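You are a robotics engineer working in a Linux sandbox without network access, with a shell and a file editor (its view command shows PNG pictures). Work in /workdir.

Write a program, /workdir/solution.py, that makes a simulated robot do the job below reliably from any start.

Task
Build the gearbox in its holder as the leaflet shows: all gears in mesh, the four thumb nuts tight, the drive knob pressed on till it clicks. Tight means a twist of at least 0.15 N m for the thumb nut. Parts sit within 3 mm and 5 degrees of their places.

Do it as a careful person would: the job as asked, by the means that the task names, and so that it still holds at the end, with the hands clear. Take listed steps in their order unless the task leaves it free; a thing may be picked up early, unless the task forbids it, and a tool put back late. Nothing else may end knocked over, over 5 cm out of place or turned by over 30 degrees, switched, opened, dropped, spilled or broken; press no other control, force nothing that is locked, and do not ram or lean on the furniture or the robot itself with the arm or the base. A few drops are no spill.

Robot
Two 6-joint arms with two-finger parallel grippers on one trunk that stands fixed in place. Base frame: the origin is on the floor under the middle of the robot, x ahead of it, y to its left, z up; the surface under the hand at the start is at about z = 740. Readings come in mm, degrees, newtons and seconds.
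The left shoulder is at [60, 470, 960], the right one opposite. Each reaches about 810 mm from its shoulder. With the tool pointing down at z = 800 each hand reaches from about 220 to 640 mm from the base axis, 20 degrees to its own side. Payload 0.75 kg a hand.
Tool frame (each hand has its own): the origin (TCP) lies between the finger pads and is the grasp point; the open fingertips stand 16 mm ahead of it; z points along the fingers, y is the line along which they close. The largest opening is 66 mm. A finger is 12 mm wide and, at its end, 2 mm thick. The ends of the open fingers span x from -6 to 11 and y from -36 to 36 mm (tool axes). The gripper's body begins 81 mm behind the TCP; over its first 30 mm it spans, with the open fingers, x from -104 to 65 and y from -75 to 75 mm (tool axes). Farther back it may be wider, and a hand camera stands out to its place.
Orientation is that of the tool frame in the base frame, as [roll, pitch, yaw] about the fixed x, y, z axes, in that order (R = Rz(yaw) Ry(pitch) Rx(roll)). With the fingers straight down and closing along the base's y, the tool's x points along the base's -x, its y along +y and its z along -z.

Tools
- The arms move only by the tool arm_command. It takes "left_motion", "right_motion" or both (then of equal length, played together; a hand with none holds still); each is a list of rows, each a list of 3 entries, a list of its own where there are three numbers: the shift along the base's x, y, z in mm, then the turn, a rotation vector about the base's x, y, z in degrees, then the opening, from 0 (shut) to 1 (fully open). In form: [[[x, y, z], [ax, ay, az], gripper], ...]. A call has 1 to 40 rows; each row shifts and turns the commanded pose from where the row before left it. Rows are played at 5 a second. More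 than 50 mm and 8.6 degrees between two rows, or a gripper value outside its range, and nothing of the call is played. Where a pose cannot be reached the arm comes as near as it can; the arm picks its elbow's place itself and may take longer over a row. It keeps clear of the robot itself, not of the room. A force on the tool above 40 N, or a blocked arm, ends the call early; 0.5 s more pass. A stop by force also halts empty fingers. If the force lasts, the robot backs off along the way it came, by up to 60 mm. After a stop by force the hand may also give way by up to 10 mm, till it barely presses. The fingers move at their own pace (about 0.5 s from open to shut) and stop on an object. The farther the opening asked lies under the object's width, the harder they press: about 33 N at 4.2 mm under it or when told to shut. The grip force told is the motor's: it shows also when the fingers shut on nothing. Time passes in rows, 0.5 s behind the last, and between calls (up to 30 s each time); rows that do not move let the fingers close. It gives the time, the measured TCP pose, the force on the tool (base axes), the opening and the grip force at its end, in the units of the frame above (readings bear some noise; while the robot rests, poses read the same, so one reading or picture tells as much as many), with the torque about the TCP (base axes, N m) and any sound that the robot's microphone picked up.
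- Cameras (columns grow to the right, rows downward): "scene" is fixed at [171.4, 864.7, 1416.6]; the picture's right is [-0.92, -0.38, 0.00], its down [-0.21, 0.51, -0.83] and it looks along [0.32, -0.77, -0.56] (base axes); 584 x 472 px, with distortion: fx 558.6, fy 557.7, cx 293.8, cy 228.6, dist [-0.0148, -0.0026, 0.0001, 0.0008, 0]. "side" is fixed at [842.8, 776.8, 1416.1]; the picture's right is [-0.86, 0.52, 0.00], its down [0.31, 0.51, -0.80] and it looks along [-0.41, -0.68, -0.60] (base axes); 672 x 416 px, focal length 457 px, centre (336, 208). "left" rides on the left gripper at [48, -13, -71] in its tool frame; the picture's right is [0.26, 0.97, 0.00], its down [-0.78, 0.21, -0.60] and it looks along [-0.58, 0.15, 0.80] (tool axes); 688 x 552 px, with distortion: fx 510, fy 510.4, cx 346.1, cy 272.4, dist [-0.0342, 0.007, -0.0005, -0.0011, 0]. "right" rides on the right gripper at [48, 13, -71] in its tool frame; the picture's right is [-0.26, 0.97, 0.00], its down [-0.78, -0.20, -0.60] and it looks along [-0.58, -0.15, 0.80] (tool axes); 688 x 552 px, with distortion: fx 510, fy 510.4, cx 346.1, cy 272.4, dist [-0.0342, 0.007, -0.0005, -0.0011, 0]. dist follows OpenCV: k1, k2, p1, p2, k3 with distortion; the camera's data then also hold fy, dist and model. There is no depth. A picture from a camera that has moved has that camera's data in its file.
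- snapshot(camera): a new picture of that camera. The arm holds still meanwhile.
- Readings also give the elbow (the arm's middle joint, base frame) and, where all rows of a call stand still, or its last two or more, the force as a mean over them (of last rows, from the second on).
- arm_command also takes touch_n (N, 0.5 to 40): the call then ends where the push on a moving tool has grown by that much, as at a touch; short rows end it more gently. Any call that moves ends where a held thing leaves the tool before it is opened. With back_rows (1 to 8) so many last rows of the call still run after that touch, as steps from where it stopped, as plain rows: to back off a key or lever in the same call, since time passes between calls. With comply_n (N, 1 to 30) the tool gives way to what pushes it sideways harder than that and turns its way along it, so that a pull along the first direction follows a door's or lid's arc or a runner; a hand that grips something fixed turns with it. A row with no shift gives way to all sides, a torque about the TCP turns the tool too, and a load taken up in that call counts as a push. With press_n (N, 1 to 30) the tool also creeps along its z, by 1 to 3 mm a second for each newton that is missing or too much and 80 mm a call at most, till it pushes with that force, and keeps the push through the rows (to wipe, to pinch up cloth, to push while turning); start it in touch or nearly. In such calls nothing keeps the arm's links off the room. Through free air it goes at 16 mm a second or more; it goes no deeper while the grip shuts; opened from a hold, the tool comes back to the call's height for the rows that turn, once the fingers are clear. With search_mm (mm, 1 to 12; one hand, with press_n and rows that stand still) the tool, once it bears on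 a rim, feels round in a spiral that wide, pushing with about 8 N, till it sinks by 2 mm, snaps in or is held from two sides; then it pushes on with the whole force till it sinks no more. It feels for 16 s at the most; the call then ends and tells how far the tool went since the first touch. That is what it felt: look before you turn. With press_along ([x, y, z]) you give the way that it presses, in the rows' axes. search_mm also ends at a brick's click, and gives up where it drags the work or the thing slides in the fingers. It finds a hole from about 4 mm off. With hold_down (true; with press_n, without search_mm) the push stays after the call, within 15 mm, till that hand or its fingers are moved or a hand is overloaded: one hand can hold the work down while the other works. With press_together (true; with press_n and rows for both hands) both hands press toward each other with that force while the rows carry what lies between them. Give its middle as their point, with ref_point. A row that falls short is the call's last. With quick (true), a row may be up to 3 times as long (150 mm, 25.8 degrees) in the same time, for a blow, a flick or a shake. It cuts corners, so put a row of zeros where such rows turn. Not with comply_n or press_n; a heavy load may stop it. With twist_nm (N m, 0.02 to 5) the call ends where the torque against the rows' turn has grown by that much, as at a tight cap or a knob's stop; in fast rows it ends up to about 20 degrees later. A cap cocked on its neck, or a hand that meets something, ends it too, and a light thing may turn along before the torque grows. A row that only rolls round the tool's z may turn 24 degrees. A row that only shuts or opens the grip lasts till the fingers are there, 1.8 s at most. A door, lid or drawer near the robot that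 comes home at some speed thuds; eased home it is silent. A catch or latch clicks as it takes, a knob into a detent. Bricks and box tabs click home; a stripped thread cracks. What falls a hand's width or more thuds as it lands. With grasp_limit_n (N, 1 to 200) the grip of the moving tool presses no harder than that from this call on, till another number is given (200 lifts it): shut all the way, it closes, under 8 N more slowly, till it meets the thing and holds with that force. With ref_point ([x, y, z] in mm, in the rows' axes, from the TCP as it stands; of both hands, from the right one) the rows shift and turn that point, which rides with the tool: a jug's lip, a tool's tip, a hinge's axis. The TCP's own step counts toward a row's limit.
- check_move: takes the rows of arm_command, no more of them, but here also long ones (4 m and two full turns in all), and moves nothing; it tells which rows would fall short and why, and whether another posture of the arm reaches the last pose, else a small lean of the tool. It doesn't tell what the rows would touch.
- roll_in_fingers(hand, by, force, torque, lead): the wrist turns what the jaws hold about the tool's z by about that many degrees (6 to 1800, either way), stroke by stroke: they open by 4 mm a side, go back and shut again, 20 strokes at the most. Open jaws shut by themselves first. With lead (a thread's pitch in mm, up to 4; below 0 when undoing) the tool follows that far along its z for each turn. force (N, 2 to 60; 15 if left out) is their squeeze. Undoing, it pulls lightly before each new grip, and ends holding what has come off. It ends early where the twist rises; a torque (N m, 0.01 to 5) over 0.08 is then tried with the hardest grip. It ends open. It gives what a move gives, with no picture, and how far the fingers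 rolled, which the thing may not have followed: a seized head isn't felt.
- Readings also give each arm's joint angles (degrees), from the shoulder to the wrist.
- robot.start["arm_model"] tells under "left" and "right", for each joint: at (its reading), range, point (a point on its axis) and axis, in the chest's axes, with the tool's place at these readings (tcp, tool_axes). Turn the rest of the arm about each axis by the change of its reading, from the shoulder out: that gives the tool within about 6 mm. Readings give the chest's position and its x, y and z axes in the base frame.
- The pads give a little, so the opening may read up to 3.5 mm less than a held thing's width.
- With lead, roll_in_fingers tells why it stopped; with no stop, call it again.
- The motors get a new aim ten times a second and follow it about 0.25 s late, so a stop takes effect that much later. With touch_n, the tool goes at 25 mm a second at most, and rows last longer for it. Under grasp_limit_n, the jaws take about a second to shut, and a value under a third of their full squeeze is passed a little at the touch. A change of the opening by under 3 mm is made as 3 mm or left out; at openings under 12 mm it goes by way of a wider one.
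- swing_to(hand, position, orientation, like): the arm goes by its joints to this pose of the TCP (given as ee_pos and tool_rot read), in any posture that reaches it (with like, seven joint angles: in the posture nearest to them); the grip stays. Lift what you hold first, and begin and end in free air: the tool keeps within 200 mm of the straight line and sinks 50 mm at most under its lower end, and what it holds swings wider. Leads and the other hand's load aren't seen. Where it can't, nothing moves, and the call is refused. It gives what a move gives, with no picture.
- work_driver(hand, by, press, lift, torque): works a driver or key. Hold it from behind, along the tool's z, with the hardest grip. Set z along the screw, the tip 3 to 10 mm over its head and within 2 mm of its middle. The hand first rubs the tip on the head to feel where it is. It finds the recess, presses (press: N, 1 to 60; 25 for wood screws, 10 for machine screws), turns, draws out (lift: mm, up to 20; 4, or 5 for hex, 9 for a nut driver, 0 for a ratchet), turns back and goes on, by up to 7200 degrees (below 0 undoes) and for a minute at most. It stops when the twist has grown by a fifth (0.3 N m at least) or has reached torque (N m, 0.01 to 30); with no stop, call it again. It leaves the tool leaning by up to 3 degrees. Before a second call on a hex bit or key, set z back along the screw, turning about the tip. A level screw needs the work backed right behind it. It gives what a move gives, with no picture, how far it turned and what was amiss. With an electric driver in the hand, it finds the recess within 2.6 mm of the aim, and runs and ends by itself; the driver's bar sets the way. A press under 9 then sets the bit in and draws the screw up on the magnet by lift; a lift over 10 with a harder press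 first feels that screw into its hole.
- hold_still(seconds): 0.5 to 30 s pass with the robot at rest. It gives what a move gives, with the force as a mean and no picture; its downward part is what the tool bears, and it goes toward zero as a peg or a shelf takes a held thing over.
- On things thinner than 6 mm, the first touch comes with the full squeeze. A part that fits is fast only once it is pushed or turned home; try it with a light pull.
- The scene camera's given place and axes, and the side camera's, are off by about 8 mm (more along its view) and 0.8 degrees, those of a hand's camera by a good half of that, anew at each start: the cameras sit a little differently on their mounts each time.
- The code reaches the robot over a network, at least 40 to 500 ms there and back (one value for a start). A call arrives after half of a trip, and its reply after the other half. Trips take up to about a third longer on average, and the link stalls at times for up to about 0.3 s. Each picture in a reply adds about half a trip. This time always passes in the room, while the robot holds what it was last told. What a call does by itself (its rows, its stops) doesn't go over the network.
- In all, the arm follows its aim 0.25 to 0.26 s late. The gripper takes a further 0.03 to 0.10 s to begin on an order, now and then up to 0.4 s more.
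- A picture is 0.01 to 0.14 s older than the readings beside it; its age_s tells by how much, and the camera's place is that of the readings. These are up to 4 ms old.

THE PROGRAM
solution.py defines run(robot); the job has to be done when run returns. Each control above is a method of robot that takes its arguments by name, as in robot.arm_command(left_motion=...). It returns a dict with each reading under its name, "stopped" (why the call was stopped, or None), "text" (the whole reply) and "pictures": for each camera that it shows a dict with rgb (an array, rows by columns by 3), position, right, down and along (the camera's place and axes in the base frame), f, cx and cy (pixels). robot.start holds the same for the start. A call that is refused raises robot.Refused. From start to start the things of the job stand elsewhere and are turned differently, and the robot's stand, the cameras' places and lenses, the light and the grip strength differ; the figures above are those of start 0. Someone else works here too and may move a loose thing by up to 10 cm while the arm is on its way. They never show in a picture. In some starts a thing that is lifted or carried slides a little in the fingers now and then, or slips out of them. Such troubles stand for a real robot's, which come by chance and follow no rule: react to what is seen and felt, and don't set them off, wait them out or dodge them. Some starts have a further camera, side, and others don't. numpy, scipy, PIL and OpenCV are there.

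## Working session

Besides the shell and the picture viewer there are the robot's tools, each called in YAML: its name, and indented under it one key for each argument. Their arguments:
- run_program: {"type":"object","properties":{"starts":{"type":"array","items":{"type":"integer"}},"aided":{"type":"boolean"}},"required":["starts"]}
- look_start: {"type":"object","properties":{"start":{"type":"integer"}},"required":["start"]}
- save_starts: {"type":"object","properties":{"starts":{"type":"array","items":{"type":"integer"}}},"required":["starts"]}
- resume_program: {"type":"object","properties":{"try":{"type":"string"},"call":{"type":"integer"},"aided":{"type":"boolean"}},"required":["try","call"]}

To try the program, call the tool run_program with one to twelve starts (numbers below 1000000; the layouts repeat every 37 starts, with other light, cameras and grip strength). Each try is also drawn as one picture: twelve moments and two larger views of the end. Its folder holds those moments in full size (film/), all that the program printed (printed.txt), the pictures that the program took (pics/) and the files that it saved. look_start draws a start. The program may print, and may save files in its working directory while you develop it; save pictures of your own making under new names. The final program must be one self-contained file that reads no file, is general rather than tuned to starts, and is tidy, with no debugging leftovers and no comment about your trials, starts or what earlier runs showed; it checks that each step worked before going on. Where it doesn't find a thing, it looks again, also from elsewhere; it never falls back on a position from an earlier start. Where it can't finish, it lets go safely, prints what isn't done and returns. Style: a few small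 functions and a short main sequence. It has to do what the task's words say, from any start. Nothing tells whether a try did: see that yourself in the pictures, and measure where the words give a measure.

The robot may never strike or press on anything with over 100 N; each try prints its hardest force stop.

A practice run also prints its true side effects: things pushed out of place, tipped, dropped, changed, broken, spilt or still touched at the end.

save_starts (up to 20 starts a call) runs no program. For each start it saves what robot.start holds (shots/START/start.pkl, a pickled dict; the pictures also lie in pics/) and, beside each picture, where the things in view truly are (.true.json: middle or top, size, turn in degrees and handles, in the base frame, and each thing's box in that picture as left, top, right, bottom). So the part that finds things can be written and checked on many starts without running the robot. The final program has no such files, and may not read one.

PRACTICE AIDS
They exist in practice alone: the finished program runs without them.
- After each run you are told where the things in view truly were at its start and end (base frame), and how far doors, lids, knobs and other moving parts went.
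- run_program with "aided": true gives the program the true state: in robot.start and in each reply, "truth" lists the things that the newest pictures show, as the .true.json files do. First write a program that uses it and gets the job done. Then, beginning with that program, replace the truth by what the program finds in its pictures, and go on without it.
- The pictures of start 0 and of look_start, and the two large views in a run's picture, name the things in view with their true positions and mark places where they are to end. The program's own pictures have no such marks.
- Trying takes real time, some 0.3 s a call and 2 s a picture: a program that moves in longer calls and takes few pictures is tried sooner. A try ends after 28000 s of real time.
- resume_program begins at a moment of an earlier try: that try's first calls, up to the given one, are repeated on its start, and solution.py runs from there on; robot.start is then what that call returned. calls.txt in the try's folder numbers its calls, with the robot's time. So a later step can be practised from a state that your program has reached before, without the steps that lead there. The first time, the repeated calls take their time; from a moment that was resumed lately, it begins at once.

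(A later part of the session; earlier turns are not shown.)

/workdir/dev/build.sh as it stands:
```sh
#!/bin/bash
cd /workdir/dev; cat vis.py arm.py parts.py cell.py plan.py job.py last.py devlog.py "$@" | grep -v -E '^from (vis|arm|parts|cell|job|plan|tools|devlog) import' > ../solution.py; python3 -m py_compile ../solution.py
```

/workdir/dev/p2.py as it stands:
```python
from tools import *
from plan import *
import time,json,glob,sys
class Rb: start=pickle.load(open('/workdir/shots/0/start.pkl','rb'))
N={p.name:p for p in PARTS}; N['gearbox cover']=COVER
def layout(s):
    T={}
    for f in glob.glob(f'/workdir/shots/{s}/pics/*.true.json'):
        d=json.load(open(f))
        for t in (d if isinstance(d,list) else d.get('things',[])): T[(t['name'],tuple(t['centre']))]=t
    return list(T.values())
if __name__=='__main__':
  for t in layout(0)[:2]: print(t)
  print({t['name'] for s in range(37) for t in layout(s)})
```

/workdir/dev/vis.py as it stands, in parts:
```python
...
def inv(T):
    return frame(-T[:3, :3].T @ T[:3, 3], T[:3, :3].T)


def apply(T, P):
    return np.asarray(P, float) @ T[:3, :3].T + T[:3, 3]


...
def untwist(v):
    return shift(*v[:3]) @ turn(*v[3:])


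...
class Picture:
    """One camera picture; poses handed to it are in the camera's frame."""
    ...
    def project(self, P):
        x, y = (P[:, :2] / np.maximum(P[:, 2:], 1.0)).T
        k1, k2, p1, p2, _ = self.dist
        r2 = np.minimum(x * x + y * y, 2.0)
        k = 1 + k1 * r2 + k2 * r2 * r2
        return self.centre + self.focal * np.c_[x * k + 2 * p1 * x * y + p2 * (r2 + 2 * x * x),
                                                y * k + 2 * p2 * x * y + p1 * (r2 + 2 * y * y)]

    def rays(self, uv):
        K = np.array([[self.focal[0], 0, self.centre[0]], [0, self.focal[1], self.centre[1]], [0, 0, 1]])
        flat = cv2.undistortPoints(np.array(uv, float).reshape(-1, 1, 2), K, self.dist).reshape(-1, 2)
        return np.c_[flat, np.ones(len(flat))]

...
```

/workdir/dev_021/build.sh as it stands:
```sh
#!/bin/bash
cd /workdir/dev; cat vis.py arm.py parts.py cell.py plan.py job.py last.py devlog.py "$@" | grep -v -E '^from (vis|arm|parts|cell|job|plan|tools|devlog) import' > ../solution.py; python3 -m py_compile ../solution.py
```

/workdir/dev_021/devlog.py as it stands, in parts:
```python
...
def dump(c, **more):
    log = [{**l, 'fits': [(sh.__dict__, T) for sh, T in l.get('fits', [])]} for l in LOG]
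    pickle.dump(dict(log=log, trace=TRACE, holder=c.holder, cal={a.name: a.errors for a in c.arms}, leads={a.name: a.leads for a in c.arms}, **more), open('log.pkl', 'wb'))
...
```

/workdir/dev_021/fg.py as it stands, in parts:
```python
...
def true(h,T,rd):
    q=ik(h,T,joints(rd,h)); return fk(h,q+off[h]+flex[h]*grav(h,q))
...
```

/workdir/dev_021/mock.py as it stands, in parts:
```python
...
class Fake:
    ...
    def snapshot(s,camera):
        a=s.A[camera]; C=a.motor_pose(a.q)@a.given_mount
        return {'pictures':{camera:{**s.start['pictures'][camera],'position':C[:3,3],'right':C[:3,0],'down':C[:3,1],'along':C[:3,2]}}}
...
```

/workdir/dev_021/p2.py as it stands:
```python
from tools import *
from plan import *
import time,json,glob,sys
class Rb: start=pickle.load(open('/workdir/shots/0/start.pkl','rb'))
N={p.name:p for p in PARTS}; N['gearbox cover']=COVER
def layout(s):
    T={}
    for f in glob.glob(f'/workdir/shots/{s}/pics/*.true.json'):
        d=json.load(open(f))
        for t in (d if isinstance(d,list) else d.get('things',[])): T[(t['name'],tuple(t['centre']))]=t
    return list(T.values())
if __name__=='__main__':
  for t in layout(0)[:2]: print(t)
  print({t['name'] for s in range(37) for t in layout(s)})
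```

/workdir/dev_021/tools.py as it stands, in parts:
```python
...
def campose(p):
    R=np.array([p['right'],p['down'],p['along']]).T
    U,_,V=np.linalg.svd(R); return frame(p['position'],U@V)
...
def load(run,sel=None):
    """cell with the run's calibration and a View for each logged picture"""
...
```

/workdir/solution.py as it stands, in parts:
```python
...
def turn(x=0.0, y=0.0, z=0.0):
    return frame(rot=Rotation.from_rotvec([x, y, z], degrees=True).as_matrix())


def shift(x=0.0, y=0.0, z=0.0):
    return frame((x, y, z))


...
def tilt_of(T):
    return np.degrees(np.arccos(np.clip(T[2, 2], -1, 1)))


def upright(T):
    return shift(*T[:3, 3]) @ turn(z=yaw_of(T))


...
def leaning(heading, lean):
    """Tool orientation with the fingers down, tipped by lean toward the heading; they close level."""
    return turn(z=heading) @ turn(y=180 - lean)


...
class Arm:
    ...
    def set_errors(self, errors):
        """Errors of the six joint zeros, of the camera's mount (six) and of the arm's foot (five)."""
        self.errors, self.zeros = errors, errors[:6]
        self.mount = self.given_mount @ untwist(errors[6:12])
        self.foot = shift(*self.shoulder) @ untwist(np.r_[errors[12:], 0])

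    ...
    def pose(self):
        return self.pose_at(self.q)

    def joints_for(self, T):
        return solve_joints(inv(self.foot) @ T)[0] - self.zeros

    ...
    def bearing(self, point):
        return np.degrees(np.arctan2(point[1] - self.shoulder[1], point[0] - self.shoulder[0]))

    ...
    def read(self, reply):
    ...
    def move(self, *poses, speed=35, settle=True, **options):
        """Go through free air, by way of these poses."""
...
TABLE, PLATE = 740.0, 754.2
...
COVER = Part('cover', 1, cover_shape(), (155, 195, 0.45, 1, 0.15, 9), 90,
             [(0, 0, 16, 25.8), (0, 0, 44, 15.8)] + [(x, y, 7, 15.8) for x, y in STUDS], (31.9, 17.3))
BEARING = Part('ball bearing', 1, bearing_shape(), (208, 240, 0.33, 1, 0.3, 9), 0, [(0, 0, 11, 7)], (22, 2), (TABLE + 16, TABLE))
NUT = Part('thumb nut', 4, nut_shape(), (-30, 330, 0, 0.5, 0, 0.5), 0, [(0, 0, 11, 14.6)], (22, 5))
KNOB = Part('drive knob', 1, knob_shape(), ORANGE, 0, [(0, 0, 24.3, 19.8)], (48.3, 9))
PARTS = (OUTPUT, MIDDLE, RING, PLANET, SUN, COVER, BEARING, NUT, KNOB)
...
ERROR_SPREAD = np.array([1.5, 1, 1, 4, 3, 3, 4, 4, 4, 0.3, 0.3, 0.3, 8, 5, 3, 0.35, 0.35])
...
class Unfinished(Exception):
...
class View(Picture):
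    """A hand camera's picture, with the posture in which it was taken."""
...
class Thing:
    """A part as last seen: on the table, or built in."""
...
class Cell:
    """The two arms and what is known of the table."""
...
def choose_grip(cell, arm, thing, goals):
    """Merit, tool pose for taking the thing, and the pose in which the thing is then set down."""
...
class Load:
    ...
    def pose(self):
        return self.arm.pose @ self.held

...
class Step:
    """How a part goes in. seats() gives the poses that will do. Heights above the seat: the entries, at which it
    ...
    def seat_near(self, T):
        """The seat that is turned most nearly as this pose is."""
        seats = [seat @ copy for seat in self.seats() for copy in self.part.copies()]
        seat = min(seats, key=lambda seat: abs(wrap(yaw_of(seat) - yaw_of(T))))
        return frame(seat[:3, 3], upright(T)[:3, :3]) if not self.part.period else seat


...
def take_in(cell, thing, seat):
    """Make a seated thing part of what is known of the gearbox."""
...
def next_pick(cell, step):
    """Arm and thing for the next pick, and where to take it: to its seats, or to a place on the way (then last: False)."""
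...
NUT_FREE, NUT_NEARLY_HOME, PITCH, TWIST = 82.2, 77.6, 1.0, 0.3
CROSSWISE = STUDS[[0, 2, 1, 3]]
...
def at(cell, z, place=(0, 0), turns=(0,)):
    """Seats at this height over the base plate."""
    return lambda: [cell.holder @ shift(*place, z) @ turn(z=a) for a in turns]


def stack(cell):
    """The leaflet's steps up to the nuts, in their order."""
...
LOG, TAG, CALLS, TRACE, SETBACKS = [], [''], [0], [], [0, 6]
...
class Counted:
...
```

```bash
cd /workdir/dev; cat > q8.py <<'E'
from p2 import *
L={}
for s in range(37):
    T=layout(s); extra={}; 
    for cam in ('scene','side'):
        try: d=json.load(open(f'/workdir/shots/{s}/pics/000_{cam}.true.json'))['things']
        except FileNotFoundError: continue
        im=cv2.imread(f'/workdir/shots/{s}/pics/000_{cam}.png')[...,::-1]; cd=json.load(open(f'/workdir/shots/{s}/pics/000_{cam}.json'))
        pic=Picture({**cd,'rgb':im,'f':cd.get('f',cd.get('fx'))}); C=campose(cd)
        d=[t for t in d if t['name'] in('planet gear','thumb nut','ball bearing','gearbox cover','ring gear') and 0<t['box'][0] and t['box'][2]<pic.size[0]-1 and t['box'][3]<pic.size[1]-1 and t['box'][1]>0]
        P=np.array([t['centre'] for t in d]); uv=np.array([((t['box'][0]+t['box'][2])/2,(t['box'][1]+t['box'][3])/2) for t in d])
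        r=least_squares(lambda x:np.r_[(pic.project(apply(inv(C@untwist(x)),P))-uv).ravel(),x/(8,8,8,.8,.8,.8)],np.zeros(6),loss='soft_l1'); C=C@untwist(r.x)
        def lev(uv,z):
            ray=pic.rays([uv])[0]@C[:3,:3].T; return C[:3,3]+ray*(z-C[2,3])/ray[2]
        hsv=cv2.cvtColor(pic.smooth/255,cv2.COLOR_RGB2HSV); V=hsv[...,2]/np.median(hsv[...,2][(hsv[...,0]>24)&(hsv[...,0]<42)&(hsv[...,1]>.35)])
        for name,mask,z,lo,hi in (('thumb nut',(V<.42)&(hsv[...,1]<.6),747,35,230),('drive knob',(hsv[...,0]>12)&(hsv[...,0]<29)&(hsv[...,1]>.68)&(V>.6),753,180,1200),
             ('holder',(pic.smooth[...,2]>.7*pic.smooth[...,0])&(V>1.05),754,600,4000)):
            n,lab,st,cen=cv2.connectedComponentsWithStats(mask.astype(np.uint8))
            for k in range(1,n):
                p=lev(cen[k],z)
                if lo<st[k,4]<hi and 195<p[0]<720 and abs(p[1])<650 and all(np.linalg.norm(p[:2]-t['centre'][:2])>t['size'][0]/2+8 for t in T) and st[k,4]>.45*st[k,2]*st[k,3]*(.7 if name=='holder' else 1):
                    extra.setdefault(name,[]).append(p[:2].round())
    H=[p for p in extra.get('holder',[]) if p[0]<560 and abs(p[1])<200]
    nuts=[p for p in extra.get('thumb nut',[]) if not H or np.abs(p-H[0]).max()>80]
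    print(s,'H',H,'K',extra.get('drive knob'),'N',nuts)
    L[s]=(T,H,extra.get('drive knob',[]),nuts)
pickle.dump(L,open('layouts.pkl','wb'))
E
python3 q8.py | sed -e 's/array(//g' -e 's/)//g'
```

```text
0 H [[531.,  50.], [530.,  48.]] K [[ 400., -197.], [ 396., -199.]] N [[377., 314.], [249., 616.]]Traceback (most recent call last):
  File "/workdir/dev/q8.py", line 10, in <module>
    d=[t for t in d if t['name'] in('planet gear','thumb nut','ball bearing','gearbox cover','ring gear') and 0<t['box'][0] and t['box'][2]<pic.size[0]-1 and t['box'][3]<pic.size[1]-1 and t['box'][1]>0]
                                                                                                                ~^^^^^^^
KeyError: 'box'
```

```bash
cd /workdir/dev; sed -i "s/d=\[t for t in d if t\['name'\]/d=[t for t in d if 'box' in t and t['name']/" q8.py; python3 q8.py | sed -e 's/array(//g' -e 's/)//g' -e 's/\. *//g'
```

```text
0 H [[531,  50], [530,  48]] K [[ 400, -197], [ 396, -199]] N [[377, 314], [249, 616]]
1 H [[480,  50], [478,  50]] K [[ 387, -104]] N [[636, 108], [427, 434], [384, -80], [633, 108]]
2 H [[480, 134], [479, 150]] K [[ 454, -261]] N [[438, 394], [358, 156], [ 226, -506], [354, 159]]
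3 H [[480,  49], [485,  47]] K [[ 479, -269], [ 481, -263]] N []
4 H [[530,   3], [531,  -1]] K [[ 560, -353], [ 557, -357]] N [[405, 514], [460, 114], [459, 106], [386, 288]]
5 H [[479,  50], [479,  51]] K [[ 398, -254], [ 400, -249]] N [[ 196, -166], [ 501, -271], [689, -52], [ 701, -149], [ 705, -198], [ 504, -264]]
6 H [[530,   1], [532,  -1]] K [[ 501, -316]] N [[ 462, -114], [381,  59], [371, 279], [ 269, -437]]
7 H [[431,  99]] K [[ 568, -242], [ 567, -237]] N [[349, 212], [441, 349], [349, 219], [ 517, -607]]
8 H [[531, 100], [530, 100]] K [[ 523, -235]] N [[343, 252], [339, 257]]
9 H [[531,  -0], [530,   1]] K [[ 450, -394]] N [[ 362, -139], [ 366, -127]]
10 H [[529, 101], [530, 102]] K [[ 474, -254], [ 478, -251]] N [[673, 196]]
11 H [[481, -49], [475, -54]] K [[ 474, -306], [ 472, -301]] N [[438, 148]]
12 H [[531,  99], [529, 101]] K [[620, -74], [618, -69]] N [[ 253, -130], [264, 362], [249,  -7], [418, -43]]
13 H [[530, 149], [531, 150]] K [[ 522, -187], [ 528, -184]] N [[ 323, -125], [228, 419]]
14 H [[529, 101], [531, 100]] K [[376, -36], [378, -45]] N [[390, 284], [ 250, -363], [392, 271]]
15 H [[530,  -1], [528,   2]] K [[ 441, -520], [ 445, -514]] N [[401,  90], [404,  98]]
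16 H [[529,  99], [529, 103]] K [[ 491, -372], [ 494, -369]] N [[447, -95], [451, -87]]
17 H [[479, 149], [481, 149]] K [[352, -91]] N [[ 352, -164], [ 357, -171]]
18 H [[479,  50], [484,  40]] K [[ 360, -194], [ 351, -189]] N [[ 343, -219], [ 329, -267], [ 331, -262]]
19 H [[481, 149], [481, 151]] K [[ 390, -171], [ 393, -170]] N [[394, 277], [397, 271]]
20 H [[486,  29], [481,  49]] K [[ 356, -376], [ 356, -379]] N [[ 508, -501], [298, -37], [479, 207], [396, 122], [298, -44]]
21 H [[478,  -1]] K [[ 551, -152], [ 545, -151]] N [[ 388, -163], [ 383, -161]]
22 H [[531,  49], [530,  52]] K [[ 609, -246], [ 610, -241]] N [[ 508, -255], [ 512, -245]]
23 H [[480, 148], [200, 128], [478, 151]] K [[617,  78], [616,  84]] N [[482, -82], [482, -75]]
24 H [] K [[568, -37], [569, -38]] N [[481, 252], [406, -52], [391, 110]]
25 H [[503,  68], [479,  51]] K [[ 627, -284], [ 623, -283]] N [[715,  81], [ 352, -264], [400, 123], [ 347, -260]]
26 H [[531, -49], [529, -50]] K [[ 650, -354], [ 646, -354]] N [[397, -19], [418, 183], [ 254, -182]]
27 H [[431,  99], [430, 101]] K [[ 308, -322]] N [[ 224, -353], [ 267, -337], [321, -70]]
28 H [[480,  48], [480,  50]] K [[ 322, -168]] N [[289, 132], [508, 155], [301, -54], [ 356, -201], [ 319, -182]]
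29 H [[203, -87], [481, 150]] K [[ 555, -167], [ 553, -167]] N [[360, 117]]
30 H [[481,   0], [481,   1]] K [[ 573, -306], [ 576, -303]] N [[519, 125], [505, 254], [524, 125]]
31 H [[530, 101], [531,  99]] K [[395, -97], [ 393, -101]] N [[236, -79], [422, 100]]
32 H [] K [[437, -47], [441, -43]] N [[420, 250], [476, 249], [ 478, -129], [ 486, -124]]
33 H [[482, -49], [479, -49]] K [[ 478, -386]] N [[ 693, -180], [411, 322], [315, -97], [ 713, -278], [ 667, -309]]
34 H [[495, -62]] K [[ 307, -533]] N [[379, 108], [379, 114]]
35 H [[479,  48], [481,  50]] K [[ 576, -254], [ 581, -256]] N [[ 266, -358], [ 400, -239]]
36 H [[529,  49], [530,  52]] K [[ 409, -293], [ 411, -290]] N [[437, -30], [439, -27]]
```

```bash
cd /workdir/dev; cat > sim.py <<'E'
# symbolic run of the planner on every layout
import sys
exec(open('../solution.py').read())
class Rb: start=pickle.load(open('/workdir/shots/0/start.pkl','rb'))
N={p.name:p for p in PARTS}; N['gearbox cover']=COVER
LAY=pickle.load(open('/workdir/dev/layouts.pkl','rb'))
FOURTH={0:(377,314),1:(635,108),2:(356,158),3:(583,30),4:(460,110),5:(502,-270),6:(381,59),7:(349,216),8:(341,254),9:(364,-133),10:(673,196),11:(438,148),12:(418,-43),13:(323,-125),14:(391,277),15:(402,94),16:(449,-91),17:(354,-167),18:(330,-264),19:(395,274),20:(298,-40),21:(385,-162),22:(510,-250),23:(482,-78),24:(406,-52),25:(350,-262),26:(397,-19),27:(321,-70),28:(301,-54),29:(360,117),30:(521,125),31:(422,100),32:(482,-126),33:(315,-97),34:(379,111),35:(400,-239),36:(438,-28)}
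def make(s,seed=None):
    T,H,K,_=LAY[s]; c=Cell(Rb)
    if seed is not None:
        rng=np.random.default_rng(seed*100+s)
        for a in c.arms: a.set_errors(rng.normal(size=17)*ERROR_SPREAD*np.r_[.3,.3,.5,.7,.9,.5,np.zeros(11)])
    for t in T:
        p=N[t['name']]; c.things.append(Thing(p,shift(*t['centre'][:2],TABLE+16*(p is BEARING))@turn(z=t['yaw'])))
        if p is BEARING: c.stand=np.array(t['centre'][:2])
    c.things+=[Thing(KNOB,shift(*np.mean(K,0),TABLE)),Thing(NUT,shift(*FOURTH[s],TABLE))]
    P=np.array([(*t.pose[:2,3],t.part.radius) for t in c.things])
    if H: h=np.round((H[-1]-(30,0))/50)*50+(30,0)
    else: h=max(((x,y) for x in (430,480,530) for y in range(-50,151,50)),key=lambda p:(np.maximum(np.abs(P[:,:2]-p)-(65,75),0).max(1)-P[:,2]).min())
    c.holder=shift(*h,PLATE)
    return c
def info(arm,pick):
    q=arm.joints_for(pick); return 'lean %.0f q2 %.0f q4 %.0f q5 %.0f'%(180-tilt_of(pick),q[1],q[3],q[4])
def do(c,step,out):
    for _ in range(4):
        arm,thing,goals,direct=next_pick(c,step)
        merit,pick,goal=choose_grip(c,arm,thing,goals)
        place=goal@inv(thing.pose)@pick; q=np.array([arm.joints_for(U) for U in (pick,place)])
        if merit<-13 or not direct or q[:,4].min()<22: out.append(f'{thing.part.name[:3]}{"" if direct else "->"}({thing.pose[0,3]:.0f},{thing.pose[1,3]:.0f}) {merit:.0f} {arm.name[0]} {info(arm,pick)}/{q[1,4]:.0f}')
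        thing.pose=upright(goal)
        if direct:
            seat=step.seat_near(goal); thing.pose=seat.copy(); thing.built=True; take_in(c,thing,seat); return thing
    raise Unfinished('loop')
if __name__=='__main__':
  for s in eval(sys.argv[1]):
    c=make(s,int(sys.argv[2]) if len(sys.argv)>2 else None); out=[]; t0=time.time()
    try:
        if 'clear_behind' in globals():
            def shift_aside(cell,thing,arm,goals):
                m,pick,goal=choose_grip(cell,arm,thing,goals); out.append(f'EARLY {thing.part.name[:3]}({thing.pose[0,3]:.0f},{thing.pose[1,3]:.0f}) {m:.0f} {arm.name[0]} {info(arm,pick)}'); thing.pose=upright(goal)
            clear_behind(c)
        for step in stack(c): do(c,step,out)
        for stud in CROSSWISE:
            n=do(c,Step(NUT,at(c,NUT_FREE,stud),[2],1.3,-.8),out); n.pose[2,3]=PLATE+77
        do(c,Step(KNOB,at(c,91),[8.7],4.5,.5),out)
    except Unfinished as e: out.append('FAIL '+str(e)+str([t.pose[:2,3] for t in c.things if not t.built and t.part.name in str(e)]))
    print(s,c.holder[:2,3],'%.0fs'%(time.time()-t0),' | '.join(out),flush=True)
E
./build.sh; (timeout 560 python3 sim.py "range(0,37,2)" > s0.txt &  timeout 560 python3 sim.py "range(1,37,2)" > s1.txt; wait); sort -n s0.txt s1.txt
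```

```text
0 [530.  50.] 25s pla(352,66) -12 r lean 35 q2 46 q4 4 q5 16/35 | pla(353,-17) -15 l lean 35 q2 40 q4 24 q5 11/37 | rin(414,352) -11 l lean 30 q2 20 q4 99 q5 13/57 | pla(599,-173) -12 r lean 35 q2 47 q4 -22 q5 19/41 | pla->(535,-428) -3 r lean 0 q2 40 q4 -0 q5 53/64 | pla(505,-281) -12 r lean 35 q2 32 q4 -76 q5 20/39 | cov(647,-388) -9 r lean 35 q2 43 q4 25 q5 16/45 | thu(432,127) -9 l lean 25 q2 35 q4 3 q5 16/54 | thu(377,314) -7 l lean 15 q2 20 q4 -5 q5 13/72 | dri(398,-198) -9 r lean 35 q2 28 q4 -92 q5 21/48
1 [480.  50.] 22s pla(523,-114) -11 r lean 30 q2 44 q4 -10 q5 21/43 | pla(291,86) -12 l lean 30 q2 28 q4 -68 q5 14/52 | pla(525,-301) -12 r lean 35 q2 32 q4 80 q5 13/40 | pla(346,-219) -11 r lean 30 q2 22 q4 -88 q5 18/43 | pla(324,-405) -11 r lean 25 q2 12 q4 98 q5 17/50 | sun(317,359) -5 l lean 15 q2 7 q4 -1 q5 11/59 | bal(374,-283) -8 r lean 30 q2 20 q4 -88 q5 19/47
2 [480. 150.] 28s pla->(579,93) -8 l lean 30 q2 62 q4 -30 q5 55/23 | pla->(329,-231) -3 r lean 0 q2 25 q4 -0 q5 38/56 | pla->(351,-307) -3 r lean 0 q2 22 q4 -0 q5 35/56 | pla->(558,-123) -5 r lean 15 q2 55 q4 0 q5 52/32 | bal(371,-145) -9 l lean 35 q2 61 q4 4 q5 33/16 | dri->(454,-261) -3 r lean 0 q2 36 q4 0 q5 48/65
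3 [480.  50.] 22s pla(363,64) -12 l lean 30 q2 34 q4 -36 q5 12/52 | pla(449,-106) -11 r lean 30 q2 37 q4 -21 q5 14/43 | pla(484,-353) -12 r lean 35 q2 27 q4 -96 q5 18/39 | pla(351,-164) -11 r lean 25 q2 25 q4 42 q5 11/49 | sun(332,419) -5 l lean 15 q2 7 q4 -9 q5 11/59 | bal(329,-267) -8 r lean 30 q2 17 q4 -91 q5 21/47 | FAIL no way was found to take the thumb nut to its place[array([634.,  37.]), array([583.,  30.])]
4 [530.   0.] 32s out(357,121) -9 l lean 25 q2 22 q4 -7 q5 11/43 | rin->(536,299) -3 l lean 0 q2 44 q4 0 q5 58/48 | rin(366,165) -14 r lean 40 q2 63 q4 -4 q5 28/50 | pla(666,-246) -16 r lean 40 q2 51 q4 -30 q5 17/27 | pla(352,-66) -11 r lean 25 q2 33 q4 -11 q5 17/48 | pla(573,-190) -11 r lean 30 q2 44 q4 -1 q5 20/42 | pla(410,14) -11 l lean 30 q2 42 q4 -20 q5 21/42 | pla(343,-237) -11 r lean 25 q2 20 q4 -70 q5 14/49 | cov(477,-218) -7 r lean 30 q2 31 q4 47 q5 13/48 | bal(384,-374) -8 r lean 30 q2 18 q4 -90 q5 21/46 | thu(460,110) -9 l lean 25 q2 39 q4 3 q5 21/62 | thu(581,-118) -10 r lean 35 q2 50 q4 -2 q5 18/49 | dri(558,-355) -7 r lean 30 q2 35 q4 25 q5 10/48
5 [480.  50.] 22s pla(389,-76) -11 r lean 30 q2 34 q4 32 q5 13/43 | pla(344,67) -12 l lean 30 q2 33 q4 51 q5 19/52 | pla(310,-215) -11 r lean 25 q2 19 q4 -71 q5 16/49 | cov(520,-149) -7 r lean 30 q2 40 q4 -8 q5 17/46 | bal(411,-375) -8 r lean 30 q2 19 q4 97 q5 16/47 | thu(502,-270) -11 r lean 35 q2 32 q4 -98 q5 11/52 | dri(399,-252) -7 r lean 30 q2 24 q4 -91 q5 15/50
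6 [530.   0.] 23s out(396,133) -9 l lean 30 q2 26 q4 43 q5 11/46 | rin->(432,262) -3 l lean 0 q2 32 q4 0 q5 46/48 | pla(327,-18) -11 l lean 30 q2 40 q4 -16 q5 17/47 | pla(415,-324) -11 r lean 25 q2 21 q4 63 q5 14/49 | sun(543,192) -7 l lean 30 q2 38 q4 -2 q5 18/45 | cov(621,-366) -7 r lean 30 q2 41 q4 20 q5 21/45 | bal(396,-232) -8 r lean 30 q2 23 q4 -85 q5 13/46 | thu(467,109) -9 l lean 25 q2 40 q4 1 q5 22/62 | thu(381,59) -10 r lean 35 q2 49 q4 3 q5 17/49 | dri(501,-316) -7 r lean 30 q2 30 q4 -62 q5 14/48
7 [430. 100.] 29s pla->(275,-313) -3 r lean 0 q2 14 q4 0 q5 27/62 | thu(471,-19) -11 r lean 35 q2 47 q4 -7 q5 15/49 | dri(568,-240) -7 r lean 35 q2 40 q4 -49 q5 14/44
8 [530. 100.] 21s pla(336,34) -12 l lean 30 q2 34 q4 13 q5 11/48 | pla(417,185) -12 l lean 25 q2 28 q4 19 q5 12/61 | pla(645,168) -12 l lean 35 q2 58 q4 -31 q5 37/19 | pla->(635,-156) -6 r lean 30 q2 56 q4 0 q5 34/14 | bal->(387,-258) -3 r lean 0 q2 28 q4 0 q5 42/63 | thu(317,150) -8 l lean 20 q2 25 q4 4 q5 12/65 | thu(386,383) -10 l lean 30 q2 20 q4 98 q5 21/52 | dri->(523,-235) -3 r lean 0 q2 48 q4 0 q5 60/65
9 [530.   0.] 33s out(438,229) -9 l lean 25 q2 22 q4 24 q5 12/43 | rin->(569,267) -3 l lean 0 q2 53 q4 0 q5 66/54 | rin(396,135) -14 r lean 35 q2 61 q4 1 q5 33/53 | pla(424,-208) -11 r lean 25 q2 27 q4 10 q5 10/48 | pla(621,-228) -16 r lean 40 q2 46 q4 52 q5 16/27 | rin(388,368) -10 l lean 30 q2 18 q4 -95 q5 17/59 | pla(327,-429) -11 r lean 25 q2 12 q4 -94 q5 18/49 | sun(539,162) -7 l lean 30 q2 39 q4 1 q5 20/45 | cov(521,-189) -7 r lean 30 q2 37 q4 2 q5 14/45 | bal(440,-310) -8 r lean 30 q2 23 q4 89 q5 11/46 | thu->(332,267) -3 l lean 0 q2 24 q4 -0 q5 34/63 | thu(321,0) -11 r lean 35 q2 39 q4 62 q5 15/49 | dri(450,-394) -7 r lean 30 q2 24 q4 84 q5 18/48
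10 [530. 100.] 24s pla(358,85) -12 l lean 25 q2 32 q4 16 q5 16/60 | pla->(690,-216) -6 r lean 35 q2 59 q4 -1 q5 30/12 | pla->(435,-393) -3 r lean 0 q2 28 q4 0 q5 40/64 | sun(298,288) -5 l lean 15 q2 9 q4 2 q5 13/62 | cov->(541,-98) -5 r lean 20 q2 51 q4 -1 q5 43/47 | bal->(359,-275) -3 r lean 0 q2 24 q4 0 q5 38/63 | thu->(393,-195) -3 r lean 0 q2 35 q4 -0 q5 46/63 | thu(321,0) -10 l lean 30 q2 38 q4 3 q5 12/52 | dri->(476,-252) -3 r lean 0 q2 40 q4 0 q5 51/65
11 [480. -50.] 25s rin(567,102) -16 l lean 25 q2 53 q4 5 q5 39/58 | pla(339,12) -13 r lean 35 q2 39 q4 -42 q5 12/63 | mid(453,345) -8 l lean 35 q2 22 q4 -84 q5 21/37 | pla(345,-204) -10 r lean 15 q2 23 q4 -8 q5 19/59 | pla(266,-261) -9 r lean 8 q2 14 q4 7 q5 20/66 | bal(305,-354) -7 r lean 15 q2 10 q4 38 q5 12/60 | thu(438,148) -9 l lean 25 q2 34 q4 1 q5 15/60
12 [530. 100.] 27s pla(400,21) -12 l lean 30 q2 41 q4 19 q5 19/48 | pla(375,-128) -11 l lean 35 q2 58 q4 -4 q5 29/19 | pla->(542,-325) -3 r lean 0 q2 45 q4 -0 q5 58/62 | pla->(333,-300) -3 r lean 0 q2 20 q4 0 q5 33/62 | cov(524,-72) -11 l lean 40 q2 67 q4 19 q5 34/15 | bal->(466,-243) -3 r lean 0 q2 38 q4 0 q5 52/64 | thu(318,59) -8 l lean 20 q2 34 q4 3 q5 22/65 | thu->(608,0) -14 r lean 45 q2 67 q4 -15 q5 23/14 | thu(396,15) -10 l lean 30 q2 42 q4 8 q5 17/52 | dri->(619,-72) -7 r lean 35 q2 62 q4 6 q5 32/17
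13 [530. 150.] 29s pla->(508,-114) -4 r lean 8 q2 52 q4 0 q5 57/50 | pla->(696,123) -19 l lean 45 q2 67 q4 12 q5 24/17 | bal->(419,-162) -3 r lean 0 q2 39 q4 -0 q5 53/63 | dri->(525,-186) -3 r lean 0 q2 53 q4 -0 q5 65/65
14 [530. 100.] 32s pla(332,96) -12 l lean 25 q2 29 q4 21 q5 13/61 | pla(390,134) -10 l lean 20 q2 31 q4 -7 q5 21/52 | pla->(471,-116) -3 r lean 0 q2 52 q4 0 q5 65/67 | pla->(550,-344) -3 r lean 0 q2 45 q4 0 q5 58/67 | cov->(563,-119) -6 r lean 25 q2 50 q4 -3 q5 35/40 | bal->(395,-252) -3 r lean 0 q2 29 q4 0 q5 43/66 | thu(529,350) -8 l lean 20 q2 34 q4 -4 q5 21/65 | thu(391,277) -8 l lean 15 q2 23 q4 0 q5 17/68 | thu->(684,135) -15 l lean 50 q2 67 q4 -55 q5 30/35 | thu(366,30) -10 l lean 30 q2 38 q4 -14 q5 12/52
15 [530.   0.] 41s rin->(405,233) -7 l lean 35 q2 26 q4 93 q5 19/33 | pla(554,-114) -16 r lean 40 q2 46 q4 -50 q5 14/27 | pla(320,52) -11 l lean 25 q2 32 q4 8 q5 16/45 | pla(539,-320) -11 r lean 25 q2 34 q4 20 q5 19/48 | mid(629,2) -18 l lean 50 q2 66 q4 -50 q5 36/50 | pla(351,-245) -11 r lean 25 q2 20 q4 66 q5 17/49 | sun(566,237) -7 l lean 30 q2 38 q4 3 q5 18/45 | cov(490,-224) -7 r lean 30 q2 32 q4 43 q5 13/48 | bal(349,-350) -8 r lean 30 q2 15 q4 -98 q5 21/46 | thu(372,-65) -10 l lean 35 q2 49 q4 9 q5 17/50 | thu(402,94) -9 l lean 25 q2 36 q4 -4 q5 16/62 | thu(481,-110) -10 r lean 35 q2 40 q4 51 q5 13/49 | dri(443,-517) -7 r lean 30 q2 23 q4 -98 q5 15/48
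16 [530. 100.] 29s pla(317,227) -12 l lean 25 q2 18 q4 79 q5 12/60 | rin(477,338) -9 l lean 30 q2 26 q4 67 q5 11/47 | pla->(321,-298) -3 r lean 0 q2 19 q4 -0 q5 32/59 | pla->(599,-265) -4 r lean 8 q2 53 q4 -0 q5 58/46 | cov->(582,-61) -6 r lean 30 q2 58 q4 2 q5 36/12 | bal->(389,-246) -3 r lean 0 q2 29 q4 0 q5 43/58 | FAIL no way was found to take the thumb nut to its place[array([642.,  86.])]
17 [480. 150.] 29s pla->(600,113) -9 l lean 25 q2 61 q4 -18 q5 50/22 | pla->(453,-271) -3 r lean 0 q2 35 q4 -0 q5 48/64 | pla->(513,-256) -3 r lean 0 q2 44 q4 -0 q5 57/64 | bal->(299,-239) -3 r lean 0 q2 21 q4 0 q5 35/63
18 [480.  50.] 19s pla(315,147) -12 l lean 30 q2 25 q4 77 q5 18/52 | pla(511,-255) -12 r lean 35 q2 34 q4 72 q5 19/39 | bal(371,-362) -8 r lean 30 q2 17 q4 -91 q5 22/47 | thu(387,178) -8 l lean 20 q2 28 q4 -2 q5 15/66 | FAIL no way was found to take the thumb nut to its place[array([606.,  35.])]
19 [480. 150.] 24s pla->(376,-332) -3 r lean 0 q2 23 q4 -0 q5 36/64 | pla->(623,-133) -6 r lean 30 q2 57 q4 5 q5 34/14 | pla->(292,-232) -3 r lean 0 q2 22 q4 0 q5 35/64 | pla->(596,-73) -6 r lean 30 q2 59 q4 4 q5 37/14
20 [480.  50.] 19s pla(301,63) -12 l lean 30 q2 30 q4 -57 q5 13/52 | pla(560,-344) -11 r lean 30 q2 34 q4 -25 q5 12/43 | pla(487,-128) -11 r lean 30 q2 39 q4 28 q5 18/43 | bal(336,-252) -8 r lean 30 q2 18 q4 96 q5 18/47 | thu(324,114) -8 l lean 20 q2 29 q4 1 q5 16/66
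21 [480.   0.] 19s out(296,149) -8 l lean 15 q2 18 q4 4 q5 21/55 | pla(438,-443) -10 r lean 20 q2 20 q4 -12 q5 10/50 | pla(438,-176) -11 r lean 25 q2 31 q4 7 q5 14/47 | pla(367,-254) -11 r lean 20 q2 21 q4 39 q5 17/56 | pla(283,-245) -11 r lean 15 q2 16 q4 33 q5 18/61 | bal(289,-319) -8 r lean 20 q2 12 q4 57 q5 21/58 | thu(300,-185) -7 r lean 15 q2 22 q4 2 q5 15/72 | thu(385,-162) -9 r lean 30 q2 29 q4 77 q5 11/53
22 [530.  50.] 24s rin(383,432) -10 l lean 15 q2 15 q4 -12 q5 14/58 | pla(367,57) -12 r lean 35 q2 47 q4 24 q5 18/41 | pla(330,-53) -13 l lean 30 q2 44 q4 -1 q5 21/57 | pla(560,-309) -12 r lean 35 q2 35 q4 -63 q5 11/39 | pla->(671,-68) -15 r lean 50 q2 66 q4 -1 q5 15/26 | thu(549,330) -9 l lean 30 q2 35 q4 -33 q5 10/55 | thu->(619,-41) -9 r lean 40 q2 64 q4 1 q5 26/16 | thu->(510,-250) -4 r lean 8 q2 41 q4 1 q5 43/55 | thu(381,0) -11 l lean 35 q2 42 q4 -45 q5 15/55 | dri(610,-244) -8 r lean 35 q2 44 q4 -8 q5 13/48
23 [480. 150.] 26s pla(534,31) -14 l lean 30 q2 59 q4 26 q5 45/48 | pla->(569,-35) -6 r lean 30 q2 60 q4 0 q5 37/14 | pla->(472,-157) -3 r lean 0 q2 47 q4 -0 q5 60/51 | pla->(478,-253) -3 r lean 0 q2 40 q4 -0 q5 52/51 | bal(323,-201) -12 l lean 40 q2 68 q4 1 q5 33/10 | FAIL no way was found to take the drive knob to its place[array([616.5,  81. ])]
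24 [430. -50.] 34s out(314,284) -8 l lean 15 q2 9 q4 -29 q5 19/57 | mid(382,400) -6 l lean 20 q2 13 q4 41 q5 19/54 | pla(320,157) -11 l lean 25 q2 23 q4 54 q5 13/45 | sun(439,534) -6 l lean 25 q2 18 q4 52 q5 13/49 | FAIL no way was found to take the thumb nut to its place[array([622., 275.]), array([567., 343.]), array([575., 170.]), array([406., -52.])]
25 [480.  50.] 23s pla(322,-76) -11 r lean 30 q2 30 q4 -57 q5 14/43 | pla(278,121) -14 l lean 25 q2 26 q4 -49 q5 27/63 | rin(339,273) -7 l lean 15 q2 17 q4 8 q5 15/56 | pla(517,-313) -12 r lean 35 q2 32 q4 79 q5 18/38 | pla->(579,55) -11 l lean 40 q2 67 q4 -42 q5 56/11 | pla(323,-45) -11 r lean 25 q2 34 q4 -21 q5 19/49 | bal(396,-365) -8 r lean 30 q2 18 q4 93 q5 19/47 | thu(431,-119) -9 r lean 25 q2 36 q4 -4 q5 17/58 | dri(625,-284) -7 r lean 35 q2 45 q4 6 q5 13/44
26 [530. -50.] 25s rin->(468,207) -3 l lean 0 q2 40 q4 -0 q5 54/49 | pla(434,-200) -11 r lean 25 q2 29 q4 -17 q5 12/47 | pla(355,-140) -10 r lean 20 q2 28 q4 2 q5 17/51 | rin(613,287) -15 l lean 35 q2 41 q4 35 q5 15/49 | pla(416,-257) -10 r lean 20 q2 24 q4 5 q5 14/56 | pla(403,-360) -10 r lean 15 q2 20 q4 -11 q5 16/61 | pla->(553,102) -5 l lean 20 q2 53 q4 -0 q5 44/34 | pla(323,-30) -11 r lean 30 q2 34 q4 -29 q5 12/41 | bal(351,-436) -7 r lean 20 q2 12 q4 -63 q5 13/58 | thu(397,-19) -11 r lean 35 q2 41 q4 -46 q5 13/52 | thu(349,-184) -7 r lean 15 q2 26 q4 -1 q5 19/71 | thu(322,35) -9 r lean 30 q2 42 q4 -7 q5 17/59
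27 [430. 100.] 28s pla(281,-134) -11 l lean 25 q2 58 q4 -14 q5 45/21 | pla(487,-46) -12 r lean 35 q2 45 q4 -11 q5 15/43 | pla->(499,-111) -4 r lean 8 q2 51 q4 0 q5 56/50 | pla(541,-56) -13 r lean 35 q2 50 q4 -17 q5 22/43 | pla(495,-286) -12 r lean 35 q2 30 q4 -96 q5 12/37 | pla(540,-233) -11 r lean 30 q2 37 q4 -21 q5 14/42 | thu->(532,31) -7 r lean 35 q2 63 q4 11 q5 33/15 | thu->(198,-251) -12 r lean 35 q2 29 q4 26 q5 59/15
28 [480.  50.] 21s pla(439,-244) -11 r lean 30 q2 27 q4 -72 q5 13/43 | pla(513,-367) -11 r lean 30 q2 30 q4 61 q5 16/43 | pla(389,-384) -11 r lean 25 q2 17 q4 -83 q5 13/50 | bal(369,-262) -8 r lean 30 q2 20 q4 97 q5 15/47 | FAIL no way was found to take the thumb nut to its place[array([580.,  41.])]
29 [480. 150.] 32s pla->(432,-278) -3 r lean 0 q2 32 q4 0 q5 45/64 | pla->(586,78) -23 l lean 30 q2 64 q4 -27 q5 54/24 | bal->(462,-201) -3 r lean 0 q2 41 q4 -0 q5 55/63 | dri->(554,-167) -4 r lean 8 q2 55 q4 -0 q5 58/51
30 [480.   0.] 24s out(302,167) -8 l lean 15 q2 17 q4 13 q5 22/55 | rin(340,352) -10 l lean 15 q2 11 q4 29 q5 12/59 | pla(541,-438) -11 r lean 25 q2 31 q4 15 q5 15/46 | rin(482,303) -10 l lean 25 q2 27 q4 1 q5 11/54 | pla(314,-154) -10 r lean 15 q2 25 q4 6 q5 21/59 | pla(370,-318) -11 r lean 25 q2 17 q4 -88 q5 10/55 | pla(388,-240) -11 r lean 25 q2 23 q4 56 q5 12/49 | bal(306,-366) -7 r lean 20 q2 9 q4 79 q5 10/58 | thu(521,125) -9 l lean 30 q2 43 q4 -6 q5 18/59 | thu(365,-185) -7 r lean 15 q2 27 q4 -1 q5 21/72 | thu->(606,67) -8 l lean 35 q2 64 q4 -27 q5 40/15 | thu(321,0) -9 r lean 30 q2 38 q4 -3 q5 12/53 | dri(574,-304) -6 r lean 25 q2 39 q4 3 q5 22/59
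31 [530. 100.] 13s pla(366,44) -12 l lean 25 q2 36 q4 3 q5 20/61 | pla->(636,-213) -5 r lean 20 q2 57 q4 2 q5 48/30 | FAIL no way was found to take the planet gear to its place[array([654.,  50.])]
32 [530. 150.] 23s pla(391,171) -11 l lean 25 q2 27 q4 23 q5 11/51 | pla->(622,185) -9 l lean 35 q2 59 q4 -39 q5 52/11 | pla->(534,-97) -5 r lean 15 q2 54 q4 0 q5 51/46 | cov->(581,-4) -8 r lean 35 q2 64 q4 5 q5 36/24 | thu->(482,-126) -4 r lean 8 q2 48 q4 0 q5 50/55
33 [480. -50.] 30s out(350,142) -9 l lean 25 q2 21 q4 -43 q5 17/44 | rin->(314,276) -3 l lean 0 q2 18 q4 0 q5 33/49 | rin(396,165) -14 r lean 40 q2 65 q4 22 q5 33/42 | pla(336,-227) -11 r lean 20 q2 20 q4 -31 q5 11/63 | pla(356,-400) -9 r lean 8 q2 15 q4 4 q5 20/62 | rin(514,304) -13 l lean 30 q2 39 q4 35 q5 58/66 | pla(259,-340) -11 r lean 15 q2 8 q4 55 q5 11/59 | bal(347,-312) -6 r lean 15 q2 15 q4 0 q5 13/60 | thu(417,-244) -10 r lean 30 q2 26 q4 94 q5 11/49
34 [480. -50.] 27s pla(417,64) -11 l lean 30 q2 38 q4 29 q5 17/43 | rin(342,202) -13 l lean 30 q2 36 q4 -37 q5 56/66 | pla(458,-318) -10 r lean 20 q2 26 q4 3 q5 15/53 | bal(328,-388) -7 r lean 15 q2 10 q4 32 q5 11/60 | thu->(498,100) -4 l lean 8 q2 54 q4 0 q5 56/49 | dri(307,-533) -5 r lean 15 q2 11 q4 52 q5 13/67
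35 [480.  50.] 22s pla(381,-5) -12 l lean 30 q2 42 q4 4 q5 19/52 | pla(600,-335) -11 r lean 30 q2 40 q4 2 q5 16/43 | pla(603,-26) -14 r lean 35 q2 66 q4 8 q5 37/40 | sun(491,-114) -7 r lean 30 q2 38 q4 8 q5 19/46 | bal(388,-355) -8 r lean 30 q2 18 q4 94 q5 19/47 | thu(447,350) -8 l lean 20 q2 25 q4 -2 q5 11/66 | thu(409,396) -8 l lean 15 q2 21 q4 -5 q5 14/67 | dri(578,-255) -7 r lean 35 q2 40 q4 -45 q5 13/44
36 [530.  50.] 15s out(352,346) -8 l lean 15 q2 10 q4 -30 q5 22/54 | pla(315,91) -12 r lean 35 q2 47 q4 6 q5 17/41 | pla(332,181) -10 l lean 15 q2 23 q4 -0 q5 20/55 | rin(602,324) -10 l lean 30 q2 39 q4 -28 q5 20/55 | pla->(641,-45) -10 r lean 40 q2 68 q4 3 q5 32/12 | pla(323,0) -11 l lean 30 q2 37 q4 -11 q5 14/41 | pla->(512,-372) -3 r lean 0 q2 38 q4 -0 q5 51/64 | FAIL no way was found to take the planet gear to its place[array([642.,  38.])]
```

```bash
cd /workdir/dev; cat > exp17.py <<'E'
def run(robot):
    robot = Counted(robot); c = Cell(robot); c.holder = np.eye(4); L, R = c.arms
    out = []
    try:
        P = np.array([400., -60, 870])
        for swing, opening in ((0, 36), (-90, 36), (90, 36), (-135, 66), (160, 66)):
            R.move(shift(*P) @ leaning(R.bearing(P) + swing, 0), opening=opening)
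            for z in (1000, 900):
                T = shift(330, 170, z + 20) @ leaning(-72, 100 if z == 1000 else 118)
                T = shift(345, 150, z + 40) @ leaning(-70, 45 if z == 1000 else 70)
                L.move(T, opening=66); View(L); LOG[-1]['other'] = (R.q.copy(), R.width)
            for cam in ('scene', 'side'):
                try: out.append((robot.snapshot(camera=cam)['pictures'][cam], R.q.copy(), R.width))
                except robot.Refused: pass
    finally: dump(c, fixed=out)
E
./build.sh exp17.py; python3 - <<'E'
exec(open('/workdir/solution.py').read())
class Rb: start=pickle.load(open('/workdir/shots/0/start.pkl','rb'))
c=Cell(Rb); L,R=c.arms; P=np.array([400., -60, 870])
for sw in (0,-90,90,-135,160): print(R.joints_for(shift(*P) @ leaning(R.bearing(P) + sw, 0)))
for z,l in ((1040,45),(940,70)):
    T=shift(345,150,z)@leaning(-70,l); print(L.joints_for(T), apply(inv(T@L.mount),P+(0,0,90)))
E
```

```text
[50.33 41.27 63.46 -0.   75.27  0.  ]
[50.33 41.27 63.46 -0.   75.27 90.  ]
[ 50.33  41.27  63.46   0.    75.27 -90.  ]
[ 50.33  41.27  63.46  -0.    75.27 135.  ]
[  50.33   41.27   63.46    0.     75.27 -160.  ]
[-38.31  -8.65 114.96 -36.08  39.11  53.07] [-44.04 -56.62 307.03]
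[ -32.98    5.71  138.81 -126.09   44.44  150.05] [-43.13 -51.54 294.44]
```

```bash
cd /workdir/dev; cat > exp17.py <<'E'
def run(robot):
    robot = Counted(robot); c = Cell(robot); c.holder = np.eye(4); L, R = c.arms
    out = []
    try:
        P = np.array([420., -80, 900])
        L.move(shift(345, 150, 1000) @ leaning(-50, 40), opening=66)
        for swing, opening in ((0, 36), (-45, 36), (-90, 36), (-135, 66), (45, 36), (90, 36), (135, 66)):
            R.move(shift(*P) @ leaning(R.bearing(P) + swing, 0), opening=opening)
            for T in (shift(330, 130, 1020) @ leaning(-62, 50), ):
                L.move(T, opening=66); View(L); LOG[-1]['other'] = (R.q.copy(), R.width)
            for cam in ('scene', 'side'):
                try: out.append((robot.snapshot(camera=cam)['pictures'][cam], R.q.copy(), R.width))
                except robot.Refused: pass
    finally: dump(c, fixed=out)
E
./build.sh exp17.py; python3 - <<'E'
exec(open('/workdir/solution.py').read())
class Rb: start=pickle.load(open('/workdir/shots/0/start.pkl','rb'))
c=Cell(Rb); L,R=c.arms; P=np.array([420., -80, 900])
for T in (shift(345, 150, 1000) @ leaning(-50, 40),shift(330, 130, 1020) @ leaning(-62, 50)):
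    print(L.joints_for(T), apply(inv(T@L.mount),P+(0,0,90)))
E
```

```text
[-47.56  -7.16 119.07  -3.32  28.15   4.8 ] [-129.66   16.94  290.05]
[-45.92  -9.59 122.6  -34.92  21.76  43.46] [-49.99 -26.01 310.19]
```

run_program:
  starts: [0]

```text
start 0: the program ran to its end; ended at 42 s after 38 calls; force stops 0; side effects: none; picture: runs/022_start0/film.png
truly, at the start (base frame, mm): output carrier middle [517.0, 428.0, 763.0], turned 114.0 degrees; middle carrier middle [524.0, 273.0, 764.0], turned 29.0 degrees; sun gear middle [545.0, -71.0, 766.0], turned -147.0 degrees; ring gear middle [414.0, 352.0, 755.0], turned -90.0 degrees; planet gear middle [535.0, -428.0, 750.0], turned -25.0 degrees; planet gear middle [599.0, -173.0, 750.0], turned -41.0 degrees; planet gear middle [352.0, 66.0, 750.0], turned 163.0 degrees; ring gear middle [653.0, 385.0, 755.0], turned 166.0 degrees; planet gear middle [505.0, -281.0, 750.0], turned 76.0 degrees; planet gear middle [406.0, 45.0, 750.0], turned -159.0 degrees; planet gear middle [353.0, -17.0, 750.0], turned 97.0 degrees; gearbox cover middle [647.0, -388.0, 753.0], turned -33.0 degrees; ball bearing middle [343.0, -316.0, 759.0], turned -95.0 degrees; thumb nut middle [432.0, 127.0, 747.0], turned -91.0 degrees; thumb nut middle [406.0, 271.0, 747.0], turned 74.0 degrees; thumb nut middle [427.0, -81.0, 747.0], turned -84.0 degrees
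truly, at the end (base frame, mm): output carrier middle [517.0, 428.0, 763.0], turned 114.0 degrees; middle carrier middle [524.0, 273.0, 764.0], turned 29.0 degrees; sun gear middle [545.0, -71.0, 766.0], turned -147.0 degrees; ring gear middle [414.0, 352.0, 755.0], turned -90.0 degrees; planet gear middle [535.0, -428.0, 750.0], turned -25.0 degrees; planet gear middle [599.0, -173.0, 750.0], turned -41.0 degrees; planet gear middle [352.0, 66.0, 750.0], turned 163.0 degrees; ring gear middle [653.0, 385.0, 755.0], turned 166.0 degrees; planet gear middle [505.0, -281.0, 750.0], turned 76.0 degrees; planet gear middle [406.0, 45.0, 750.0], turned -159.0 degrees; planet gear middle [353.0, -17.0, 750.0], turned 97.0 degrees; gearbox cover middle [647.0, -388.0, 753.0], turned -33.0 degrees; ball bearing middle [343.0, -316.0, 759.0], turned -95.0 degrees; thumb nut middle [432.0, 127.0, 747.0], turned -91.0 degrees; thumb nut middle [406.0, 271.0, 747.0], turned 74.0 degrees; thumb nut middle [427.0, -81.0, 747.0], turned -84.0 degrees
   move [-0.17 -0.15  0.44 -0.3  -0.13  0.21] [ 1. -1.  1. -1. -1.  1.] [-2.33  1.84 -0.14] F 0.7
   move [ 0.06  0.17 -0.73  0.01  0.91  0.08] [ 1.  1. -1. -0.  0. -1.] [-0.12 -0.57  2.1 ] F -1.6
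   move [-0.18  0.21 -0.09 -0.23 -0.06  0.06] [ 1. -1.  1. -1. -1.  1.] [ 0.14  1.22 -1.24] F 1.4
  [pic 0 call 6 t 10]
   move [ 0.2  -0.24  0.46  0.02  0.2   0.26] [-0.  0. -0.  0.  1.  1.] [-2.16  1.32 -0.1 ] F 0.8
   move [-0.12  0.04 -0.12  0.02  0.03  0.09] [-0.  0. -0. -0.  0.  0.] [ 0.93  0.96 -0.17] F -2.3
  [pic 1 call 11 t 14]
   move [ 0.2   0.07 -0.09 -0.05  0.1   0.17] [-0. -0.  0.  0. -0.  1.] [-0.06 -0.37 -0.19] F -0.7
   move [-0.07 -0.87  0.08  0.81 -0.17 -0.61] [-0.  0. -0. -0.  0.  0.] [-1.26 -0.07 -0.04] F 0.0
  [pic 2 call 16 t 19]
   move [-0.18 -1.07  0.82  0.02 -0.37 -0.09] [ 0.  0. -0. -0.  0.  1.] [ 2.25  1.81 -6.09] F -3.0
   move [ 0.03  0.83 -0.46  1.31  0.17 -1.22] [-0. -0.  0.  1.  0. -0.] [-1.99  0.07 -0.12] F 1.3
  [pic 3 call 21 t 23]
   move [ 0.13  0.   -0.05 -0.12  0.07  0.24] [-0. -0.  1.  0. -1. -1.] [-0.38  0.3   0.19] F -1.2
   move [-0.13  0.87 -0.74  1.37  0.25 -1.25] [-0. -0.  0.  1.  0. -1.] [-0.17  0.04  0.04] F 2.1
  [pic 4 call 26 t 32]
   move [ 0.17  1.35  0.83  0.05 -0.17  0.11] [-0. -0. -0. -0.  0. -1.] [-0.24 -1.13 -2.21] F -2.5
   move [-0.14 -0.82 -0.26  0.9   0.16 -1.12] [-0.  0. -0.  1.  0. -1.] [0.94 0.28 0.11] F -1.0
  [pic 5 call 31 t 36]
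   move [-0.21  1.36 -0.    0.08  0.11  0.08] [ 0. -0.  0. -0. -0. -1.] [ 0.   -0.09 -0.8 ] F 1.2
   move [-0.15 -0.79 -0.07  0.79  0.23 -1.23] [-0.  0. -0.  1.  0. -1.] [-0.86  0.89 -0.37] F -3.1
  [pic 6 call 36 t 41]
```

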